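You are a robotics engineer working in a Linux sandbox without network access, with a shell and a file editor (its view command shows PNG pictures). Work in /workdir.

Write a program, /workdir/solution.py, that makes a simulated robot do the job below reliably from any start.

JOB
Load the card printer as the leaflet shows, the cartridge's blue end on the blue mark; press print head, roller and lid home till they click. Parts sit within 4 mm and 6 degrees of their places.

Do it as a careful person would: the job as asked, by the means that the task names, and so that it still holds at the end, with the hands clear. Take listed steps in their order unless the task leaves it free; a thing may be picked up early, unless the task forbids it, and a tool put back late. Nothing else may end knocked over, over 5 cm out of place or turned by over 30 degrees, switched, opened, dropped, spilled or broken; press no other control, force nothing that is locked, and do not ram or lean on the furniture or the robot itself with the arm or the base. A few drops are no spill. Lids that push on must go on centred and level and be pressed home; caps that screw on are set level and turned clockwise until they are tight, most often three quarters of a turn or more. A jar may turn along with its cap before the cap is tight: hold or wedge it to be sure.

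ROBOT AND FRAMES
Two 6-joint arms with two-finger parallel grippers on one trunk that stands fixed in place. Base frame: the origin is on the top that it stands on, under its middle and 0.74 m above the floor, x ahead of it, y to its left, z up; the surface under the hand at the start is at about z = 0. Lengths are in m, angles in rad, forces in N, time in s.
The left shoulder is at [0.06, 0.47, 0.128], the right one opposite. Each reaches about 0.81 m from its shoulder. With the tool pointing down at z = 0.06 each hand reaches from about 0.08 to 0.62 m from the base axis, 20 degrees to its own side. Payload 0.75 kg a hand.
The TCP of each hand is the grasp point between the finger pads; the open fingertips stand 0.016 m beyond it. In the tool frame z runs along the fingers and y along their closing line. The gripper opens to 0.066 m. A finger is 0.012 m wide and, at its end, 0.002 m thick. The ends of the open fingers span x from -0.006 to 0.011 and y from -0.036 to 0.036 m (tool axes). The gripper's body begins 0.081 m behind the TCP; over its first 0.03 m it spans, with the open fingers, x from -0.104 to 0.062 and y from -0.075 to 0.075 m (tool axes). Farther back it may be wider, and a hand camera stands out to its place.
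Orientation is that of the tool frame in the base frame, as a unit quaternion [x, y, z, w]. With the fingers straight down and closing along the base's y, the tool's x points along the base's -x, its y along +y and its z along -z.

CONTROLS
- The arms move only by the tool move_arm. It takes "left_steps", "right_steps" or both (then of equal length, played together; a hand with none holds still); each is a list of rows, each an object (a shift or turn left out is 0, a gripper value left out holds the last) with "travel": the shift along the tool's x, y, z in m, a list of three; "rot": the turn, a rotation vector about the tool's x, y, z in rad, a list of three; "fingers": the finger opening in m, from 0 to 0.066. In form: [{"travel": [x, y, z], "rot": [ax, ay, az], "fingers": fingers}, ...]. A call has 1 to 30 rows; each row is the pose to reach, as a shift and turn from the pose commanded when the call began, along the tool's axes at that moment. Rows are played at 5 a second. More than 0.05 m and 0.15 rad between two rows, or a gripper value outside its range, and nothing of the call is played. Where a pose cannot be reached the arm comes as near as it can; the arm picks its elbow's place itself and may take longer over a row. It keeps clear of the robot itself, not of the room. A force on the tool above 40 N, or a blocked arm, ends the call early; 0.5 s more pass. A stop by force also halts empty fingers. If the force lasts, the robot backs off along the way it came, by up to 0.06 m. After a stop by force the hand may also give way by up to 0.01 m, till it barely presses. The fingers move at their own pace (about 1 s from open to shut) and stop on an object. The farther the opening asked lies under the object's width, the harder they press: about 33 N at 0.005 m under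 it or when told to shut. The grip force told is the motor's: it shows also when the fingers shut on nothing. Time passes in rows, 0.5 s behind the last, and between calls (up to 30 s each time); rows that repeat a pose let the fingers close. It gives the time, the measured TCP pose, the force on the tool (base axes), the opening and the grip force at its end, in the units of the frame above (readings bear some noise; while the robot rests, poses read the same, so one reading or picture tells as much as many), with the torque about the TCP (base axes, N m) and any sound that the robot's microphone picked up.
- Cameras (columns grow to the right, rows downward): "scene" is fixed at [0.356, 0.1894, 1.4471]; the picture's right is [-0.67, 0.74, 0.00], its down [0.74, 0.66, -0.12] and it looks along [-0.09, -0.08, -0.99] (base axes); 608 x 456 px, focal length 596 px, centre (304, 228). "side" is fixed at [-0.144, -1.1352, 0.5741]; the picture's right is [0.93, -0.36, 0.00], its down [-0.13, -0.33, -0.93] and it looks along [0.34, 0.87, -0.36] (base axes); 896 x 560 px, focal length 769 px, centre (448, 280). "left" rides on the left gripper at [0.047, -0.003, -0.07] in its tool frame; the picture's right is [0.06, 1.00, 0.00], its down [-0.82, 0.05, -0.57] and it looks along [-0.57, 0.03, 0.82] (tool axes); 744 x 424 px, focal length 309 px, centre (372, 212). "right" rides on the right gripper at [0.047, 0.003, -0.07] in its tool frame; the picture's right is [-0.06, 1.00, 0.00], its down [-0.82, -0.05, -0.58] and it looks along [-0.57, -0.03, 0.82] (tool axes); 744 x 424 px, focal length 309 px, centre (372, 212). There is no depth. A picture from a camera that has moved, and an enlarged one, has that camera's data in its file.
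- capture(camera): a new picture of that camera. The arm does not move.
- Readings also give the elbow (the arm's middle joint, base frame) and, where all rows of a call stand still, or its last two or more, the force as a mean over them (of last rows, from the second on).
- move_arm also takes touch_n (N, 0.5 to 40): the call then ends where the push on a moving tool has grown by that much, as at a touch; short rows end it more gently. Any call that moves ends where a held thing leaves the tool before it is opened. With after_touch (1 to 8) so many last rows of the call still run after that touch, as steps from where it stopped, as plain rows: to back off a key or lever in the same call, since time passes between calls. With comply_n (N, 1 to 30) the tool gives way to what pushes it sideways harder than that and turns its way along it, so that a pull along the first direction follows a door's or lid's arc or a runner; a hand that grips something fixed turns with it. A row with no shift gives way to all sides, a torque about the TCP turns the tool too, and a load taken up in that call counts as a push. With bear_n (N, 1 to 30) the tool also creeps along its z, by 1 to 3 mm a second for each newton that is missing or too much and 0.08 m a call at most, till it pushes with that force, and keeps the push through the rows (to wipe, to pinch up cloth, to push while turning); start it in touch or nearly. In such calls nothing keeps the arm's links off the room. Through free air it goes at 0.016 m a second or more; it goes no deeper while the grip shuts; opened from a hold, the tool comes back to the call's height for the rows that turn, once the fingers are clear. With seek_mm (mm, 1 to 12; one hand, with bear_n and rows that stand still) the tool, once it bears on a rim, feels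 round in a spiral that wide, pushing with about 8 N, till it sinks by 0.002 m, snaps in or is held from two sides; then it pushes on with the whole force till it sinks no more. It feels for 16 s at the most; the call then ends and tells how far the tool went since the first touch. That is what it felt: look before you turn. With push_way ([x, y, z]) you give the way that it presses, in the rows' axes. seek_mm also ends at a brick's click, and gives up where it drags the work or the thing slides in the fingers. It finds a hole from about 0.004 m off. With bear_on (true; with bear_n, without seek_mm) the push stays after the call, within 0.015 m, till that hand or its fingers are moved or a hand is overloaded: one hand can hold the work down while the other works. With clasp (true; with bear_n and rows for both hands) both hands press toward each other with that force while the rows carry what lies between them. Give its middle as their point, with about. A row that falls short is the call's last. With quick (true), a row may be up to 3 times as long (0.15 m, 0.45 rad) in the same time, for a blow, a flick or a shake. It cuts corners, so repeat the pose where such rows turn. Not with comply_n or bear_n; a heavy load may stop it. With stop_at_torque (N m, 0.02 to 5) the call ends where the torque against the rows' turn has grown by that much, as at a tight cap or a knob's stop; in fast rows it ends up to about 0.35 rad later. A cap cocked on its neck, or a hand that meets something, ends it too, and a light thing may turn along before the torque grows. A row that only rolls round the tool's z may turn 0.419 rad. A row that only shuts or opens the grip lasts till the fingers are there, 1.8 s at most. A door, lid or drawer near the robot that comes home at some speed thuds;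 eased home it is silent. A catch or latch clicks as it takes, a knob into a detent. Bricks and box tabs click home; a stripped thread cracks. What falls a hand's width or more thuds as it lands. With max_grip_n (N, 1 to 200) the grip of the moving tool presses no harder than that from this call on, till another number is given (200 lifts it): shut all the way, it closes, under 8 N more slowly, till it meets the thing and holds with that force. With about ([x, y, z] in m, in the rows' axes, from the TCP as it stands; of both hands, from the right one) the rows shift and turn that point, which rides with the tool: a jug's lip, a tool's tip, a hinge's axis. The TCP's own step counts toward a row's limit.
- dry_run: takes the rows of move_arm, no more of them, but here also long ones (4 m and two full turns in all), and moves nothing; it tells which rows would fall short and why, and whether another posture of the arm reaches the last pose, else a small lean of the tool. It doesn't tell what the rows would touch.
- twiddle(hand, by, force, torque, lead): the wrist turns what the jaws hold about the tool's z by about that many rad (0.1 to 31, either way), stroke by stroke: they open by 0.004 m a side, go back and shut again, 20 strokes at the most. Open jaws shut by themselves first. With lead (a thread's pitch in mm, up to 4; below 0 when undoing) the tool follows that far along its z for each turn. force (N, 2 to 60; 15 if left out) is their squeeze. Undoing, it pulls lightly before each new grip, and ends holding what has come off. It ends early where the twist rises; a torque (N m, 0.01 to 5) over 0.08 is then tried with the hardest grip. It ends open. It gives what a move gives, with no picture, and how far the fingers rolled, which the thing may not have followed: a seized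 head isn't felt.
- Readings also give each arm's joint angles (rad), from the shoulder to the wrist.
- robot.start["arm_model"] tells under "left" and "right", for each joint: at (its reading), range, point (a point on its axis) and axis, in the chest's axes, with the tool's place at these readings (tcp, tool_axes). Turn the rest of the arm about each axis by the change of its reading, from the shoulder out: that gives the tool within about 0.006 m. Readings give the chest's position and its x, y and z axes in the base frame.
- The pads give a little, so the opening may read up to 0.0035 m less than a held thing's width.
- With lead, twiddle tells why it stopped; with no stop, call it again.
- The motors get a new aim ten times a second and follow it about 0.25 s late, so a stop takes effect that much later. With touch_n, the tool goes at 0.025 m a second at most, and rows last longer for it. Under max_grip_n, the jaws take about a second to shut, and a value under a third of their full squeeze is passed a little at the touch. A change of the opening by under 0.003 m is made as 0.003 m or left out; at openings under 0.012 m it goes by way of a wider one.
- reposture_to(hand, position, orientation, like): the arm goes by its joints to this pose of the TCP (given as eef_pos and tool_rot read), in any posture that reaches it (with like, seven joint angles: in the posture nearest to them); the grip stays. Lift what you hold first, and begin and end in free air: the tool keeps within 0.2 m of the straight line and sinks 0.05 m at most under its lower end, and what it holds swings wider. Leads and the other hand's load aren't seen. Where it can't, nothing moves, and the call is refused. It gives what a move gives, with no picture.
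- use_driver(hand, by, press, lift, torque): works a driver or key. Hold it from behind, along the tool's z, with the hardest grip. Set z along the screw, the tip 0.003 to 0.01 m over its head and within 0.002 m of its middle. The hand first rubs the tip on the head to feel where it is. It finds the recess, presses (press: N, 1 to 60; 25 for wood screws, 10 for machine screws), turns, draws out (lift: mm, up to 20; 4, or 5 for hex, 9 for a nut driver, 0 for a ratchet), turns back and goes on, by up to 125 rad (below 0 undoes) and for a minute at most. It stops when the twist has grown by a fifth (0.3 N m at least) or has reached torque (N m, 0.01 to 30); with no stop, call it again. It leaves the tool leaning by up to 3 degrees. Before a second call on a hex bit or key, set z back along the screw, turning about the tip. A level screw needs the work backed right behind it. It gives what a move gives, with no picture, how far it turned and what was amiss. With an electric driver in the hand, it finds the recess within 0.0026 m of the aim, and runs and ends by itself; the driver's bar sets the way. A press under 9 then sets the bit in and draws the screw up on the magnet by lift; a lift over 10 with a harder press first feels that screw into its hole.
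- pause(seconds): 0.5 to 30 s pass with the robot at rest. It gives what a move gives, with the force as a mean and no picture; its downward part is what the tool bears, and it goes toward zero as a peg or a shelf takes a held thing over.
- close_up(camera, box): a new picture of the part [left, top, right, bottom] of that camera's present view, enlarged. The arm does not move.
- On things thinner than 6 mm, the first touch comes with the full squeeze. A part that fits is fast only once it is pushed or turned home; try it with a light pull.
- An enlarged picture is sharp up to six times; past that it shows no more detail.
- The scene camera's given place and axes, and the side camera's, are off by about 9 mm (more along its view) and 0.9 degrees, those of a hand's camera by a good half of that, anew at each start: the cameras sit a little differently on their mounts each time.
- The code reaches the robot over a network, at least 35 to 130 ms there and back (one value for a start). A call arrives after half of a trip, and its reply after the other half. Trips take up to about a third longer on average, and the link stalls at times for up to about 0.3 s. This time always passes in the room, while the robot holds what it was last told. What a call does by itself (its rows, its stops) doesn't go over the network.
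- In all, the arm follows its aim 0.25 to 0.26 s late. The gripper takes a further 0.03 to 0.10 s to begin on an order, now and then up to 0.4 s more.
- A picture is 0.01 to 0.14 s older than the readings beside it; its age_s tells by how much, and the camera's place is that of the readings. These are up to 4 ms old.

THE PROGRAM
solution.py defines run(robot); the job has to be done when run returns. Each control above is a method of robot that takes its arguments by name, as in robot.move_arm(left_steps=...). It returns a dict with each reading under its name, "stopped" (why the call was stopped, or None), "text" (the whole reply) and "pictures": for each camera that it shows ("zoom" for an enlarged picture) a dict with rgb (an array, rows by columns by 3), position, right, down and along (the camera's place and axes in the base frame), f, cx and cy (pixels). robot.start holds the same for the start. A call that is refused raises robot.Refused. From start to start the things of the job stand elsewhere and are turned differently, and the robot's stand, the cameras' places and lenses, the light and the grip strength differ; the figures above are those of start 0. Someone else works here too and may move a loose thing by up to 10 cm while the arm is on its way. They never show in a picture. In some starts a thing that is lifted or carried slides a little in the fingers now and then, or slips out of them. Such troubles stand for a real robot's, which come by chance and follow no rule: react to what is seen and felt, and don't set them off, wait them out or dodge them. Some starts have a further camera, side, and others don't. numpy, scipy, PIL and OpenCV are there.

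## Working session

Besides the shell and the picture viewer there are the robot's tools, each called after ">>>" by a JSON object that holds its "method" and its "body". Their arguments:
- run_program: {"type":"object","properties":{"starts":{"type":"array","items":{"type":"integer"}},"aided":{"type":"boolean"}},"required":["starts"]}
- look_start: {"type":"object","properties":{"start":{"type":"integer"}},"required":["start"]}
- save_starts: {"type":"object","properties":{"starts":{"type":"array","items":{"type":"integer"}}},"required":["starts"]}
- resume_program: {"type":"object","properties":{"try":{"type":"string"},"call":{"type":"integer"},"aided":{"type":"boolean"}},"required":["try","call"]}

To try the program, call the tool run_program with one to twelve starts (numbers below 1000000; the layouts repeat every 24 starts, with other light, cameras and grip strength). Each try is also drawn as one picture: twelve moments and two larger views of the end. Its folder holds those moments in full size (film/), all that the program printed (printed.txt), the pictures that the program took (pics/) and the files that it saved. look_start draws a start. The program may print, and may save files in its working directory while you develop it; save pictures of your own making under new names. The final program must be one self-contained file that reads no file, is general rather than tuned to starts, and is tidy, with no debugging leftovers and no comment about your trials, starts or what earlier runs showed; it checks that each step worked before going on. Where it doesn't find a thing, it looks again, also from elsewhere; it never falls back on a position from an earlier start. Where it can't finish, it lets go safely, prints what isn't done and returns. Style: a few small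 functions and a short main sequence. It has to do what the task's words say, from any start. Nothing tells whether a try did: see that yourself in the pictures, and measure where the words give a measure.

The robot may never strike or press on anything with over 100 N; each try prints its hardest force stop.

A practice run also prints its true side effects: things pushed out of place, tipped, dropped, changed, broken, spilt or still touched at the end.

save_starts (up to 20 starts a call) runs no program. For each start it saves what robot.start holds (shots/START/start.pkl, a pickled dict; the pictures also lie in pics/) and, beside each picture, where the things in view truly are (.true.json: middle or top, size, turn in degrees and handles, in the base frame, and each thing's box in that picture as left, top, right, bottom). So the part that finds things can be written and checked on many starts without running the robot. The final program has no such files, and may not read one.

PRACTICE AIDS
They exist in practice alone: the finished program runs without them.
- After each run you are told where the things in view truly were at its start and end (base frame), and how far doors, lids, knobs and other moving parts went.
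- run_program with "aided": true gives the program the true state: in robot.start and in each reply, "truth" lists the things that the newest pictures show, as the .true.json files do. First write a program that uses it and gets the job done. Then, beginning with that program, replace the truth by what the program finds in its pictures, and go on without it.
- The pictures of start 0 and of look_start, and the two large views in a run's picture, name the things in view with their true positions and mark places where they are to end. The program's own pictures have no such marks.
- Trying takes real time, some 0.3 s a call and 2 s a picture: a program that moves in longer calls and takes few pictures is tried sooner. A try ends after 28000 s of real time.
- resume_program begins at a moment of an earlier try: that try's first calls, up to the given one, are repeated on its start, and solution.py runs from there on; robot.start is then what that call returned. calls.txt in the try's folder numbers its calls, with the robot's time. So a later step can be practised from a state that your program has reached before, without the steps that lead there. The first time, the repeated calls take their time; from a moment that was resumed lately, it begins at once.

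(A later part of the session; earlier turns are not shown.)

```bash
cd /workdir && ls && cat inject.json && wc -l src/*.py core.py
```

```text
__pycache__
a.txt
b.txt
ba0.pkl
ba0.py
build.py
cal.py
cal2.py
cal_o.py
cal_p.py
calp.pkl
col.py
core.py
d1.pkl
d1.py
d2.py
d3.py
d4.py
d5.py
d6.py
dev.py
e1.py
ed.py
f1.py
fallback_pre7.py
g1.py
grip1.pkl
h1.py
h10.py
h2.pkl
h2.py
h3.py
h4.py
h5.pkl
h5.py
h6.py
h7.py
h8.pkl
h8.py
h9.py
id1.py
id2.py
id3.py
id4.py
id5.py
id6.py
inject.json
k0.py
k1.py
k2.py
kc1.pkl
kc1.py
kc2.py
kc3.py
kc4.py
kin.py
lf.py
lib0.py
lst.py
m0.png
m1.png
mont.py
mv1.pkl
mv2.pkl
ov.py
p1.py
p2.py
p3.py
p4.py
p5.py
p6.py
p7.py
parts1.pkl
pics
plot.py
probe_dry.py
runs
sh.sh
shots
sm.sh
solution.py
src
src_ok1
src_ok2
src_old1
src_pre6
src_pre7
start0
stub.py
t1.pkl
t1.py
t2.py
t3.py
t4.py
t5.py
t6.py
t7.py
t8.py
t9.py
v.png
v1.png
v2.png
vis.py
wrap.py
{"p":0.5,"max":1,"table":0.2,"seed":1,"go on":1}
   147 src/a_geometry.py
   253 src/b_shapes.py
   225 src/c_vision.py
    90 src/d_belief.py
   107 src/e_arm.py
   289 src/f_look.py
   249 src/g_plan.py
   326 src/h_task.py
  1700 core.py
  3386 total
```

```bash
cd /workdir && cat build.py wrap.py stub.py && cat src/a_geometry.py src/b_shapes.py
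```

```text
import glob,sys
parts=sorted(glob.glob('/workdir/src/[a-z]_*.py'))
open('/workdir/core.py','w').write('\n\n'.join(open(p).read() for p in parts))
"""Dev wrapper: runs core.run with logging. Writes trace.txt and overlays oNNN.jpg in the run folder."""
from dev import *
import core, traceback, re
from t3 import err
from d3 import loadfirst
T0=time.time()
class Rec:
    def __init__(s,r): s.r=r; s.start=r.start; s.Refused=r.Refused; s.n=0; s.all={}; s.truth={}; s.wasfree={}; s.cen={}; s.t=0; s.take(r.start)
    def take(s,a):
        s.fresh=truth([t for t in a.get('truth',[]) or [] if t['name'] in NAME])
        for n,T in s.fresh.items():
            c=np.array(next(t["centre"] for t in a["truth"] if NAME.get(t["name"])==n)); d=norm(c-s.cen.get(n,c)); s.cen[n]=c
            if d>.004 and C and n in C.belief.parent and C.belief.parent[n] not in SIDE and s.wasfree.get(n): log('  MOVED',n,f'{d*1e3:.0f} mm')
            s.wasfree[n]=not(C and C.belief.parent.get(n) in SIDE)
        s.truth.update(s.fresh); s.raw={NAME.get(t['name']):t for t in a.get('truth',[]) or []}
        s.all.update(s.raw)
    def __getattr__(s,n):
        def f(**k):
            if time.time()-T0>CFG.get('cap',1500) and n=='move_arm': raise TimeoutError('cap')
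            a=getattr(s.r,n)(**k); s.n+=1; s.take(a); s.t=a.get('time',s.t)
            if n=='move_arm':
                extra=[l for l in a['text'].split('\n') if not re.match(r'(left_|right_|time:|chest|\w+ joints allow|stops so far|stopped in)',l) and l.strip()]
                if extra or a['stopped']: log('  TEXT',(a['stopped'] or '')[:95],extra)
            return a
        return f
F=None; R=None; C=None; K=[0]; SC=[]
def log(*a): print(f'[{R.n}]',*a,file=F,flush=True)
def fm(x,d=1): return '('+' '.join(f'{v:.{d}f}' for v in x)+')'
def wrapf(o,n,after=None,before=None):
    f=getattr(o,n)
    def g(*a,**k):
        if before: before(*a,**k)
        try: r=f(*a,**k)
        except Trouble as e:
            if not getattr(e,'said',0): log('TROUBLE in',n,':',e); e.said=1
            raise
        if after: after(r,*a,**k)
        return r
    setattr(o,n,g)
def a_pic(v,c,*a,**k):
    global C; C=c
    if not hasattr(c,'first'): c.first=v
def b_look(c,*a,**k):
    if hasattr(c,'first'): del c.first
    SC.clear()
def a_search(r,shape,*a,**k): a_search.last=r[0]
def a_sight(r,c,n,v): SC.append(f'{n[:3]}{"" if r else "!"}{a_search.last*100:.0f}/{getattr(c.belief,"surprise",0):.0f}')
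def a_match(r,w,*a): SC.append(f'?{w.name[:3]}{r[0]*100:.0f}'+(f'd{len(a[2])}' if w.dropped else ''))
def a_look(seen,c,cam,*w,**k):
    v=c.first; im=cv2.resize((255*(v.rgb/255.)**.7*(.75+.25*v.free[...,None])).astype(np.uint8),None,fx=1,fy=1)
    for n in c.known(*c.lost): draw(n,v,c.belief.relate(n,v.camera)[0],im,1,(255,0,255) if n in seen else (255,255,0),c.hiders(n,v))
    K[0]+=1; cv2.imwrite(f'o{K[0]:03d}.jpg',im[...,::-1],[1,88]); o=''
    ld=cam in SIDE and c.load_of(cam)
    if ld:
        S=SEATS[ld]; e=min((gap(c.belief.pose(S.holder)@S.pose@turn(2,a),c.belief.pose(ld)) for a in (0,np.pi)),key=lambda e:norm(e[3:]))*U
        h=c.belief.parent[ld]; o=' inhand '+fm(untwist(inv(PAD)@c.belief.local[ld]@MV[0].grasp.tool@PAD)*U)+(' off '+fm(e) if norm(e[:2])<20 else '')
        if ld in R.raw and S.holder in R.truth and norm(e[:2])<20:
            t=R.raw[ld]; H=R.truth[S.holder]; H=shift(*H[:3,3]) if S.holder=='printer' else H
            o+=' true '+fm((np.array(t['centre'])-apply(H@S.pose,np.array([0,0,t['size'][2]/2])))*1e3,0)+f' {t["yaw"]:.0f} {t["tilt"]}'
    if ld and ld in R.raw:
        t=R.raw[ld]; T=c.belief.pose(ld); o+=' ERR '+fm((np.array(t['centre'])-apply(T,np.array([0,0,t['size'][2]/2])))*1e3,0)+f' tilt {t["tilt"]}/{np.arccos(min(1,T[2,2]))/DEG:.0f}'
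    for n in w:
        if n in seen and n in R.raw and n in SEATS and len(w)==1:
            t=R.raw[n]; T=c.belief.pose(n); o+=' err '+fm((np.array(t['centre'])-apply(T,np.array([0,0,t['size'][2]/2])))*1e3,0)+f' tilt {t["tilt"]}/{np.arccos(np.clip(T[2,2],-1,1))/DEG:.0f}'
    log(f' look{K[0]}',cam,' '.join(SC),o)
MV=[None]
def a_plan(m,c,n,f):
    if m is None: return log('NO PLAN',n)
    MV[0]=m; log('PLAN',n,m.grasp.hand,f'{m.grasp.thickness*1e3:.0f}','SKEW'*(not np.allclose(m.pick,m.grasp.tool)),f'lean {lean(c.belief.pose(n)@m.pick)/DEG:.0f}>{lean(m.goal@m.grasp.tool)/DEG:.0f}',fm(c.belief.pose(n)[:2,3],2),'>','seat' if m.last else fm(m.goal[:2,3],2)+f' tilt {np.arccos(np.clip(m.goal[2,2],-1,1))/DEG:.0f}',f't={R.t}')
def a_settle(r,a,T,*x,**k): log('  settle',fm(gap(T,a.belief.pose(a.hand))*U),f'{R.n-a.n0} calls')
def b_settle(a,*x,**k): a.n0=R.n
def a_grip(r,a,o,**k): log(f'  grip {o*1e3:.0f} -> {a.width*1e3:.1f} {a.reply[a.hand+"_grip_force"]}N')
def a_follow(r,a,P,push=0.,free=True,**k):
    if not free: log(f'  touch push {push} lag',fm(gap(a.belief.tool(a.hand,a.goal),a.belief.pose(a.hand))*U),'F',fm(a.reply.get(a.hand+'_mean force',a.reply[a.hand+'_wrist_force']),0))
wrapf(Cell,'picture',a_pic); wrapf(Cell,'look',a_look,b_look); wrapf(core,'search',a_search); wrapf(Cell,'sight',a_sight); wrapf(Witness,'best_pose',a_match)
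wrapf(core,'plan',a_plan); wrapf(Arm,'settle',a_settle,b_settle); wrapf(Arm,'grip',a_grip); wrapf(Arm,'follow',a_follow)
for n in ('reach_for','pick_up','find','recover','fallen','examine'):
    wrapf(core,n,None,(lambda n:lambda *a,**k:log(n.upper()))(n) if n in('pick_up','recover','fallen','examine') else None)
for n in ('insert','set_down','line_up','sinks_to','press','let_go','check','arrive'):
    wrapf(Carry,n,(lambda n:lambda r,c,*a,**k:log(' ',n,'->',r,'off',fm(c.off()*U)))(n) if n in('sinks_to','press','line_up') else None,(lambda n:lambda *a,**k:log(n.upper()))(n) if n in('insert','set_down','let_go') else None)
def a_fing(r,c,h,v): SC.append(f'FING{a_search.last*100:.0f}'+('' if h not in c.unsighted else '!'))
wrapf(Cell,'sight_fingers',a_fing)
def a_seated(r,c,n):
    if r: log('SEATED',n,f't={R.t}')
wrapf(core,'seated',a_seated)
HELD=[]
def b_load(c,n,arm,v):
    HELD.append(dict(name=n,k=K[0]+1,cam=v.camera,rgb=v.rgb,up=v.up,f=v.f,centre=v.centre,table=v.table,free=v.free,M=c.belief.relate(n,v.camera)[0],local=c.belief.local[n],true=R.raw.get(n),pose=c.belief.pose(n),tool=MV[0].grasp.tool))
def a_load(r,c,n,arm,v): SC.append(f'H:{n[:3]}'+('' if n in SMALL else f'{a_search.last*100:.0f}/{getattr(c.belief,"surprise",0):.0f}'))
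wrapf(Cell,'sight_load',a_load,b_load)
# ---- discovery data
SEEN=[]
def packview(v): return dict(cam=v.camera,png=cv2.imencode('.png',v.rgb)[1],f=v.f,centre=v.centre,up=v.up,table=v.table,free=cv2.imencode('.png',v.free)[1])
def a_match2(r,w,spot,*a):
    c,n,v=C,w.name,w.view
    if not w.dropped: return
    SEEN.append(dict(name=n,call=R.n,k=K[0]+1,view=packview(v),C=c.belief.pose(v.camera),spot=spot,poses={m:c.belief.pose(m) for m in c.known()},lost=set(c.lost),score=r[0],T=r[1],true=R.all.get(n),fresh=n in R.raw,printer=R.all.get('printer')))
wrapf(Witness,'best_pose',a_match2)
# ---- injected drops
import random
INJ=dict(left=None,done=collections.Counter()); CFG=json.load(open('/workdir/inject.json')) if os.path.exists('/workdir/inject.json') else {}
def b_carry(c,*a,**k):
    last=c.holder is not None; p=CFG.get(c.name,CFG.get('p',0))*(1 if last else CFG.get('table',.3))
    INJ['on']=INJ['done'][c.name]<CFG.get('max',1) and random.random()<p
    INJ['at']=random.uniform(*CFG.get('range',(.15,1)))
wrapf(Carry,'arrive',None,b_carry)
ofollow=Arm.follow; otravel=core.travel
def travel2(cell,arm,T):
    n=cell.load_of(arm.hand)
    if not(n and INJ.get('on')): return otravel(cell,arm,T)
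    INJ['on']=False; INJ['done'][n]+=1; got=[]
    Arm.follow=lambda a,P,**k: got.extend(P)
    try: otravel(cell,arm,T)
    finally: Arm.follow=ofollow
    P=[arm.goal]
    for q in got: P+=strides(arm.side,P[-1],q,.03)
    k=max(1,int(INJ['at']*(len(P)-1))); arm.follow(P[1:k+1])
    log('INJECT',n,f'{k}/{len(P)}',fm(cell.belief.pose(n)[:3,3]-np.r_[cell.belief.pose('printer')[:2,3],0],3))
    with contextlib.suppress(Trouble): arm.follow((P[k+1:k+3]+[P[min(k+2,len(P)-1)]]*3)[:3],fingers=min(OPEN,arm.width+.012))
    arm.play([arm.aim]*3); arm.grip(0.)
    raise Trouble('injected: the held thing left the tool',SLIP)
core.travel=travel2
def a_fallen(r,c,n):
    R.capture(camera='scene'); t=R.raw.get(n); log('  fell',n,'thought',fm(c.belief.pose(n)[:3,3],3),'true',t and (t['centre'],t['yaw'],t['tilt']),'printer',fm(c.belief.pose('printer')[:2,3],3))
wrapf(core,'fallen',a_fallen)
oload=core.load
def load2(cell,name):
    try: oload(cell,name)
    except Hopeless as e:
        log('HOPELESS',e); print('HOPELESS',e)
        if not CFG.get('go on'): raise
        for arm in cell.busy(): core.recover(cell,arm)
core.load=load2
def dump(cell,name):
    fw=cell.first_witness; cell.first_witness=None
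    if fw and not os.path.exists('first.pkl'): pickle.dump(dict(view=packview(fw.view),pose=fw.pose,strange=fw.strange.astype(np.float16)),open('first.pkl','wb'))
    dr=cell.dropped; cell.dropped={n:[] for n in dr}
    r=cell.robot; cell.robot=None; first=cell.__dict__.pop('first',None); tb=cell.tables; cell.tables=dict(tb)
    for a in cell.arms.values(): a.robot=None; a.reply={k:v for k,v in getattr(a,'reply',{}).items() if k!='pictures'}
    sc=r.start['pictures']['scene']
    pickle.dump((cell,name,{**sc,'rgb':np.zeros(sc['rgb'].shape,bool)[...,:1]},R.all),open(f'state_{R.n}.pkl','wb'))
    cell.robot=r; cell.tables=tb; cell.dropped=dr; cell.first_witness=fw
    for a in cell.arms.values(): a.robot=r
    log('STATE')
wrapf(core,'reach_for',None,lambda cell,name,f:dump(cell,name))
wrapf(core,'recover',None,lambda cell,arm:dump(cell,arm.grasp.part))
def restore(path,robot=None):
    cell,name,sc,truths=pickle.load(open(path,'rb')); cell.robot=robot; cell.tables=collections.defaultdict(lambda:np.array([136.,148,122]),cell.tables)
    for a in cell.arms.values(): a.robot=robot
    if robot: robot.start={**robot.start,'pictures':{'scene':sc}}; robot.all={**truths,**robot.all}
    cell.first_witness=loadfirst(os.path.dirname(path))
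    return cell,name
def resumed():
    global C
    cell,name=restore('/workdir/runs/%s/state_%d.pkl'%tuple(CFG['resume']),R); C=cell; R.n=CFG['resume'][1]
    MV[0]=next((Move(a.grasp,a.grasp.tool,EYE,False) for a in cell.busy()),0)
    if CFG.get('probe'): return __import__(CFG['probe']).probe(cell,R,log)
    for n in list(SEATS)[list(SEATS).index(name):][:CFG.get('parts',1)]: core.load(cell,n)
    core.withdraw(cell)
def run(robot):
    random.seed(int(robot.start['left_eef_pos'][0]*1e4)+CFG.get('seed',0))
    global F,R,T0
    T0=time.time()
    F=open('trace.txt','w'); R=Rec(robot); t=time.time()
    try: resumed() if CFG.get('resume') else core.run(R)
    except Exception: log(traceback.format_exc()); print(traceback.format_exc()[-600:])
    R.capture(camera='scene')
    pickle.dump(SEEN,open('seen.pkl','wb'))
    if CFG.get('held'): pickle.dump(HELD,open('held.pkl','wb'))
    log(f'END real {time.time()-t:.0f}s')
    for n,t in R.all.items(): log('  truth',n,t['centre'],t['yaw'],t['tilt'])
import sys; sys.path.insert(0,'/workdir')
from wrap import run
"""Load the card printer: print head, roller, cartridge, lid, hopper, card pack, weight."""
import collections
import contextlib
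import copy
import functools
import itertools
import re

import cv2
import numpy as np
from numpy.linalg import inv, norm
from scipy.spatial.transform import Rotation

MM, DEG = 1e-3, np.pi / 180
EYE = np.eye(4)


# ---------------------------------------------------------------- poses and kinematics

def shift(x=0., y=0., z=0.):
    T = np.eye(4)
    T[:3, 3] = x, y, z
    return T


def turn(axis, angle):
    i, j = (axis + 1) % 3, (axis + 2) % 3
    T = np.eye(4)
    T[i, i] = T[j, j] = np.cos(angle)
    T[j, i] = np.sin(angle)
    T[i, j] = -T[j, i]
    return T


def twist(x):
    T = shift(*x[:3])
    T[:3, :3] = Rotation.from_rotvec(x[3:]).as_matrix()
    return T


def untwist(T):
    return np.r_[T[:3, 3], Rotation.from_matrix(T[:3, :3]).as_rotvec()]


def gap(A, B):
    """Shift and turn, in base axes, that take pose A to pose B."""
    return np.r_[B[:3, 3] - A[:3, 3], untwist(B @ inv(A))[3:]]


def moved(T, x):
    return shift(*T[:3, 3]) @ twist(x) @ shift(*-T[:3, 3]) @ T


def between(A, B, share):
    return moved(A, gap(A, B) * share)


def spreads(mm, degrees):
    """Three shifts and three turns, from one figure for all or one for each."""
    return np.r_[np.ones(3) * mm * MM, np.ones(3) * degrees * DEG]


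def near(A, B, mm, degrees):
    return (abs(gap(A, B)) < spreads(mm, degrees)).all()


def adjoint(T):
    R = T[:3, :3]
    return np.block([[R, np.cross(T[:3, 3], R.T).T], [np.zeros((3, 3)), R]])


def apply(T, points):
    return points @ T[:3, :3].T + T[:3, 3]


def unit(v):
    return v / (norm(v, axis=-1, keepdims=True) + 1e-12)


SIDE = {'left': 1, 'right': -1}
DOWN = turn(1, np.pi)
FLANGE = shift(0.1997) @ turn(1, np.pi / 2)
LOWEST = np.array([-1.0, -1.6, 0.6, -1.9, 0.3, -2.9])
HIGHEST = np.array([2.0, 1.12, 2.85, 1.9, 2.1, 2.9])


def links(side, q):
    steps = (shift(0.06, 0.47 * side, 0.128) @ turn(2, -side * q[0]), turn(1, q[1]),
             shift(0.06, 0, 0.3) @ turn(1, q[2] - np.pi / 2), shift(0.2) @ turn(0, -side * q[3]),
             shift(0.1) @ turn(1, q[4]), turn(0, -side * q[5]), FLANGE)
    return list(itertools.accumulate(steps, np.matmul))


def tool_pose(side, q):
    return links(side, q)[-1]


def jacobian(side, q):
    """How the joints shift and turn the tool, in base axes about the base's origin."""
    frames = links(side, q)
    axes = np.array([F[:3, k] * (1 if k == 1 else -side) for F, k in zip(frames, (2, 1, 1, 0, 1, 0))])
    return np.vstack([np.cross([F[:3, 3] for F in frames[:6]], axes).T, axes.T])


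def joint_angles(side, T):
    """The elbow-up posture for each tool pose in T; a stretched arm where it is too far."""
    F = np.moveaxis(T @ inv(FLANGE), (-2, -1), (0, 1))
    x, y, z = F[0, 3] - 0.06, F[1, 3] - 0.47 * side, F[2, 3] - 0.128
    upper, crook = np.hypot(0.06, 0.3), np.arctan2(0.06, 0.3)
    bend = np.arccos(np.clip((x * x + y * y + z * z - upper ** 2 - 0.09) / (0.6 * upper), -1, 1))
    waist, elbow = np.arctan2(y, x), bend + crook
    shoulder = np.arctan2(np.hypot(x, y), z) - np.arctan2(0.3 * np.sin(bend), upper + 0.3 * np.cos(bend)) - crook
    out, across = np.cos(waist) * F[0] + np.sin(waist) * F[1], np.cos(waist) * F[1] - np.sin(waist) * F[0]
    c, s = np.sin(shoulder + elbow), -np.cos(shoulder + elbow)
    along, up = c * out - s * F[2], s * out + c * F[2]
    return np.stack([-side * waist, shoulder, elbow, -side * np.arctan2(across[0], -up[0]),
                     np.arccos(np.clip(along[0], -1, 1)), -side * np.arctan2(along[1], along[2])], -1)


def corners(x, y, z):
    return MM * np.array(list(itertools.product(x, y, z)), float)


def wedge(*ends):
    """Eight corners of a piece of finger from its two ends: z, x and y of the inner side, x and y of the outer."""
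    return MM * np.array([(x, y, z) for z, *sides in ends for xs, y in (sides[:2], sides[2:]) for x in xs])


PAD = shift(3.5 * MM, 0, 13 * MM)
KNUCKLE, ROOT = (-36, (-20, 27), 5, (-12, 19), 24.5), (-52, (-25, 32), 2, (-17, 24), 27)
FINGER = [wedge((15.7, (-1.5, 8.5), 0, (-1.5, 8.5), 2), KNUCKLE), wedge(KNUCKLE, ROOT),
          wedge(ROOT, (-78, (-25, 30), 2, (-17, 22), 27))]
HAND = [corners((-21, 21), (-75, 75), (-106, -78)), corners((20, 63), (-15, 15), (-102, -77)),
        corners((-112, -20), (-28, 28), (-145, -93)), corners((-32, 32), (-38, 38), (-230, -100))]
LIMBS = [(0, corners((-75, 75), (-75, 75), (-128, 25))), (1, corners((-25, 45), (-30, 30), (0, 325))),
         (2, corners((-30, 290), (-35, 35), (-28, 28)))]


def finger_pieces(width):
    return [(piece + [0, width / 2, 0]) * [1, g, 1] for piece in FINGER for g in (-1, 1)]


def arm_pieces(side, q, width):
    """The whole arm as convex pieces of eight corners."""
    frames = links(side, q)
    return ([apply(frames[-1], piece) for piece in finger_pieces(width) + HAND]
            + [apply(frames[i], piece) for i, piece in LIMBS])
# ---------------------------------------------------------------- what the things look like

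# Bounds on log(red / green), log(green / blue) and log(brightness / the table's), after white balance.
COLOURS = {
    'table': ((-0.30, -0.05), (0.03, 0.28), (-0.9, 0.6)),
    'green': ((-3.0, -0.42), (0.18, 3.0), (-3, 3)),
    'yellow': ((-0.08, 0.33), (0.55, 4.0), (-3, 3)),
    'orange': ((0.32, 0.95), (0.38, 4.0), (-3, 3)),
    'red': ((0.45, 3.0), (-0.15, 0.36), (-3, 3)),
    'blue': ((-1.2, -0.2), (-2.0, -0.3), (-3, 3)),
    'slate': ((-0.36, -0.05), (-0.34, -0.08), (-1.5, 0.15)),
    'white': ((-0.05, 0.12), (-0.1, 0.14), (-0.25, 3)),
    'grey': ((-0.09, 0.12), (-0.14, 0.08), (-1.6, 0.5)),
    'dark': ((-0.12, 0.12), (-0.16, 0.10), (-3, -0.3)),
}
ANY, BEHIND = len(COLOURS), len(COLOURS) + 1
TINT = {name: i for i, name in enumerate(COLOURS)} | {None: ANY}


def span(half, middle=0):
    return middle - half, middle + half


class Shape:
    """A thing as coloured boxes, with points every `pitch` along its edges. Sizes are given in mm."""

    def __init__(self, pitch):
        self.pitch, self.edges = pitch, np.zeros((0, 14))
        self.boxes, self.tints = np.zeros((0, 2, 3)), []

    def edge(self, a, b, faces=(0, 0, 1, 0, 0, 1), radius=0, weight=1):
        a, b = np.array(a, float), np.array(b, float)
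        n = max(1, round(norm(b - a) / self.pitch))
        points = a + (0.04 + 0.92 * (np.arange(n)[:, None] + 0.5) / n) * (b - a)
        rest = np.tile(np.r_[unit(b - a), faces, radius * MM, weight], (n, 1))
        self.edges = np.vstack([self.edges, np.hstack([points * MM, rest])])

    def rectangle(self, x, y, z, weight=1):
        corners = [(x[0], y[0], z), (x[1], y[0], z), (x[1], y[1], z), (x[0], y[1], z)]
        for i in range(4):
            self.edge(corners[i - 1], corners[i], weight=weight)

    def box(self, x, y, z, colour=None):
        self.boxes = np.concatenate([self.boxes, np.sort([x, y, z]).T[None] * MM])
        self.tints.append(TINT[colour])

    def block(self, x, y, z, colour=None, radius=0, joined='', weight=1):
        """A box with its edges, but for those of the faces in `joined` (x, y, z: low; X, Y, Z: high)."""
        self.box(x, y, z, colour)
        ends, axes = np.sort([x, y, z]), np.eye(3)
        for k, a, b in itertools.product(range(3), (0, 1), (0, 1)):
            i, j = (k + 1) % 3, (k + 2) % 3
            if 'xyzXYZ'[i + 3 * a] not in joined and 'xyzXYZ'[j + 3 * b] not in joined:
                p = axes[i] * ends[i, a] + axes[j] * ends[j, b]
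                faces = np.r_[axes[i] * (2 * a - 1), axes[j] * (2 * b - 1)]
                self.edge(p + axes[k] * ends[k, 0], p + axes[k] * ends[k, 1], faces, radius, weight)

    def walls(self, y, hx, hy, thick, z, colour):
        for g in (-1, 1):
            self.box((g * hx, g * (hx + thick)), span(hy + thick, y), z, colour)
            self.box(span(hx + thick), (y + g * hy, y + g * (hy + thick)), z, colour)

    def socket(self, y, hx, hy, z, thick, colour):
        """A low frame with a bevel inside; z holds the heights of its foot, bevel and top."""
        self.walls(y, hx, hy, thick, z[:2], colour)
        self.walls(y, hx + thick - 1, hy + thick - 1, 1, z[1:], colour)
        for grow, height, weight in ((0, z[0], 1), (0, z[1], 0.5), (thick, z[0], 1), (thick, z[2], 1)):
            self.rectangle(span(hx + grow), span(hy + grow, y), height, weight)

    def bounds(self):
        return np.array([self.boxes[:, 0].min(0), self.boxes[:, 1].max(0)])

    def outline(self, eye):
        """Edge points as seen from `eye`: on the rounded edge, on the sharp one, direction, weight."""
        sharp, along, n1, n2 = (self.edges[:, i:i + 3] for i in (0, 3, 6, 9))
        radius, weight = self.edges[:, 12:13], self.edges[:, 13]
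        sight = unit(eye - sharp)
        a, b = (n1 * sight).sum(1), (n2 * sight).sum(1)
        out = unit(np.cross(along, sight))
        out = np.where((a * b < 0)[:, None], out * np.sign((out * (n1 + n2)).sum(1))[:, None], unit(n1 + n2))
        crease = np.where(a * b < 0, 1, np.clip(1 - radius[:, 0] / (2 * MM), 0, 1))
        return sharp + radius * (out - n1 - n2), sharp, along, weight * crease * (np.maximum(a, b) > 0)

    def cast(self, eye, points, grow=0.):
        """For rays from `eye`: where each first meets a box (1 is at its point), its colour and its face's axis."""
        slope, ends = 1 / (points - eye + 1e-12), self.boxes + [[-grow], [grow]] - eye
        near, far = -np.inf, np.inf
        for k in range(3):
            a, b = ends[:, 0, k] * slope[:, k:k + 1], ends[:, 1, k] * slope[:, k:k + 1]
            near, far = np.maximum(near, np.minimum(a, b)), np.minimum(far, np.maximum(a, b))
        near = np.where((near < far) & (far > 0), near, np.inf)
        first, box = near.min(1), near.argmin(1)
        return first, np.where(np.isinf(first), BEHIND, np.array(self.tints)[box]), (ends[box] * slope[:, None]).min(1).argmax(1)


FLOOR, BAY, HEAD_Y, ROLLER_Y, TRAY_Y = 60.6, 65, 85, -3, -110


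def printer_shape():
    s = Shape(7)
    s.block(span(75), span(175), (2, 60), 'white', 8, weight=0.3)
    s.block(span(68), span(104, BAY), (60, 98.5), joined='z')
    s.boxes, s.tints = s.boxes[:1], s.tints[:1]
    s.walls(BAY, 58, 94, 10, (60, 98.5), 'white')
    s.walls(BAY, 58, 94, 4.1, (98.5, 105), 'dark')
    s.walls(BAY, 58, 94, 6.1, (98.5, 99), 'dark')
    s.box(span(58), span(94, BAY), (60, FLOOR), 'dark')
    s.box(span(32), span(48, TRAY_Y), (60, 60.3), 'dark')
    for grow, z in ((0, 98.5), (0, 105), (4.1, 105), (6.1, 98.5)):
        s.rectangle(span(58 + grow), span(94 + grow, BAY), z, 0.5)
    for y, colour in ((HEAD_Y - 40, 'blue'), (HEAD_Y + 40, 'orange')):
        s.box(span(20), span(14, y), (60, FLOOR + 0.3), colour)
        s.rectangle(span(20), span(14, y), FLOOR + 0.3, 3)
    s.socket(HEAD_Y, 30.5, 12.5, (FLOOR, 64.5, 67.8), 3.1, 'green')
    s.socket(ROLLER_Y, 33.5, 10.5, (FLOOR, 64.5, 67.8), 3.1, 'yellow')
    s.socket(HEAD_Y, 38.5, 60.5, (FLOOR, 67.7, 72), 3.1, 'dark')
    s.socket(TRAY_Y, 31.6, 47.6, (60.2, 66, 72), 3.1, 'dark')
    return s


def head_shape():
    s = Shape(2.5)
    s.block(span(12), span(30), (0, 9), None, 0.5)
    s.block(span(6), span(14), (7, 29), 'green', 2, 'z', 2)
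    s.rectangle(span(6), span(14), 9.3, 2)
    for y in (-27, -23, -19, 19, 23, 27):
        s.block(span(10), span(0.8, y), (9, 14.2), joined='z', weight=0.3)
    return s


def roller_shape():
    s = Shape(2.5)
    s.block(span(10), span(33), (18.7, 21.8), 'yellow', 0.6)
    s.block(span(6), span(14), (20, 43.8), 'yellow', 2, 'z')
    for g in (-1, 1):
        s.block(span(10), (30 * g, 33 * g), (0, 18.7), 'yellow', 0.6, 'Z')
        s.box(span(5.5 + 1.8 * g), span(30), span(5.5 - 1.8 * g, 9.4))
        for k in (-1, 1):
            s.edge((8 * g, -29, 9.4 + 8 * k), (8 * g, 29, 9.4 + 8 * k), (g, 0, 0, 0, 0, k), 8, 0.4)
    return s


def cartridge_shape():
    s = Shape(4)
    for g, colour in ((-1, 'blue'), (1, 'orange')):
        s.block((35 * g, 38 * g), span(60), (0, 38), None, 0.8, weight=0.6)
        s.block(span(38), (22 * g, 58 * g), (38, 41), colour, 0.8)
    s.block(span(38), span(7), (38, 41), 'grey', 0.8)
    s.block(span(17), span(6), (39, 62), 'grey', 2, 'z')
    s.box(span(35), span(52), (12, 35))
    return s


def plate_shape(x, y, thick, radius, tab, top, colour, pitch):
    s = Shape(pitch)
    s.block(span(x), span(y), (0, thick), colour, radius)
    if tab:
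        s.block(span(6), span(tab), (thick - 2, top), colour, 2, 'z')
    return s


def lid_shape():
    s = plate_shape(68, 104, 32, 0.1, 30, 56, 'slate', 6)
    s.boxes[0, 0, 2] = 28 * MM
    s.walls(0, 64, 100, 4, (0, 28), 'slate')
    for z in (0, 28):
        for a, b in itertools.pairwise([(-64, -100, z), (64, -100, z), (64, 100, z), (-64, 100, z), (-64, -100, z)]):
            s.edge(a, b, (0, 0, -1, 0, 0, -1), weight=0.5)
    return s


def hopper_shape():
    s = Shape(4)
    s.block(span(31), span(47), (0, 3), 'grey', joined='yY')
    for g, k in itertools.product((-1, 1), (-1, 1)):
        s.block((28 * k, 31 * k), (22 * g, 47 * g), (0, 50), 'grey', joined='yY'[g > 0] + 'Z')
        s.block((30.3 * k, 31 * k), (22 * g, 47 * g), (50, 56), 'grey', joined='Xx'[k > 0] + 'z')
        s.edge((28 * k, 22 * g, 50), (28 * k, 44 * g, 50))
    for g in (-1, 1):
        s.block(span(31), (44 * g, 47 * g), (0, 50), 'grey', joined='Yy'[g > 0] + 'Z')
        s.block(span(31), (46.3 * g, 47 * g), (50, 56), 'grey', joined='Yy'[g > 0] + 'z')
        for z in (3, 50):
            s.edge((-28, 44 * g, z), (28, 44 * g, z))
    return s


def fingers_shape(width):
    s = Shape(2)
    s.box(span(0.1), span(width / MM / 2), (20, 20.2))
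    for g in (-1, 1):
        for a, b, weight in (((8.5, 0, 15.7), (-1.4, 0, 15.7), 3), ((-1.4, 0, 15.7), (-17.4, 4.4, -30), 1),
                             ((8.5, 1.9, 15.7), (16.7, 19.7, -25), 1)):
            s.edge(*(np.add([a, b], [0, width / MM / 2, 0]) * [1, g, 1]), (0, 0, -1, 0, 0, -1), weight=weight)
    return s


def leaflet_shape():
    s = Shape(12)
    s.block(span(150), span(210), (-2, 0), 'white', joined='z')
    return s


def room_shape():
    """The table's far side, the post between the arms, and the space round their bases that the arms keep out of."""
    s = Shape(1)
    s.box((750, 2000), span(2000), (0, 2000))
    s.box((-120, 48), span(50), (0, 450))
    for y, a in itertools.product((-470, 470), np.arange(9, 90, 9) * DEG):
        s.box(span(124 * np.cos(a), 60), span(124 * np.sin(a), y), (0, 86))
    return s


SHAPES = {'printer': printer_shape(), 'head': head_shape(), 'roller': roller_shape(), 'cartridge': cartridge_shape(),
          'lid': lid_shape(), 'hopper': hopper_shape(),
          'pack': plate_shape(27, 43, 30, 0.4, 0, 0, 'white', 4),
          'weight': plate_shape(26, 42, 10, 1.5, 18, 34, 'red', 4), 'leaflet': leaflet_shape()}


def lying(name, T):
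    """The pose of a thing that is turned as in T and touches the table at the origin."""
    R = shift(*-T[:3, 3]) @ T
    return shift(z=-min(apply(R, corners(*box.T / MM))[:, 2].min() for box in SHAPES[name].boxes)) @ R


# How a part may rest other than upright: the axis that it is turned about, by how much, and how rare that is.
USUAL, STEADY, SHAKY, LEANING = 0.03, 0.04, 0.06, 0.08
TIPPED = {'head': [(1, 90, 0), (1, 107, USUAL), (0, 90, SHAKY), (0, 133, SHAKY), (0, 180, SHAKY)],
          'roller': [(1, 90, 0), (1, 100, SHAKY), (0, 90, STEADY), (0, 131, SHAKY), (0, 180, SHAKY)],
          'cartridge': [(axis, g * a, rarity) for g in (-1, 1)
                        for axis, a, rarity in ((1, 90, STEADY), (0, 90, STEADY), (1, 135, SHAKY), (0, 158, SHAKY))],
          'lid': [(1, 90, STEADY), (1, 159, SHAKY), (0, 180, SHAKY)],
          'hopper': [(1, 90, STEADY), (0, 90, STEADY), (0, 180, SHAKY)], 'pack': [(1, 90, STEADY), (0, 90, STEADY)],
          'weight': [(1, 130, STEADY), (0, 135, STEADY), (1, 90, SHAKY), (0, 90, SHAKY), (0, 180, SHAKY)]}
RESTS = {name: [(EYE, 0)] + [(lying(name, turn(axis, a * DEG)), rarity) for axis, a, rarity in TIPPED.get(name, [])]
         for name in SHAPES} | {'leaflet': [(shift(z=0.133) @ turn(1, -60 * DEG), 0)]}
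KEY_COLOUR = {'printer': [], 'leaflet': [], 'lid': ['slate'], 'cartridge': ['blue', 'orange'], 'weight': ['red'],
              'roller': ['yellow'], 'head': ['green'], 'pack': ['white'], 'hopper': ['grey', 'white']}
KEY_TINTS = {name: [TINT[colour] for colour in colours] for name, colours in KEY_COLOUR.items()}
SMALL = 'head', 'roller'
ROOM = room_shape()


def twins(name, T):
    """The poses in which a thing is the same as at T: each part but the cartridge can be turned half round."""
    return [T] if name in ('cartridge', 'printer', 'leaflet') else [T, T @ turn(2, np.pi)]


def ways_to_lie(name, dropped):
    """Groups of poses at the origin: each rest by itself, and for a dropped part all others by their tilt."""
    arc = 2 * np.pi / len(twins(name, EYE))
    leanings = [[lying(name, turn(0, tilt) @ turn(2, a)) for a in np.arange(0, arc - 0.1, 20 * DEG / np.sin(tilt))]
                for tilt in np.arange(20, 90 if name == 'pack' else 180, 20) * DEG]
    return [[rest] for rest, rarity in RESTS[name] if dropped or rarity <= USUAL] + leanings * dropped
```

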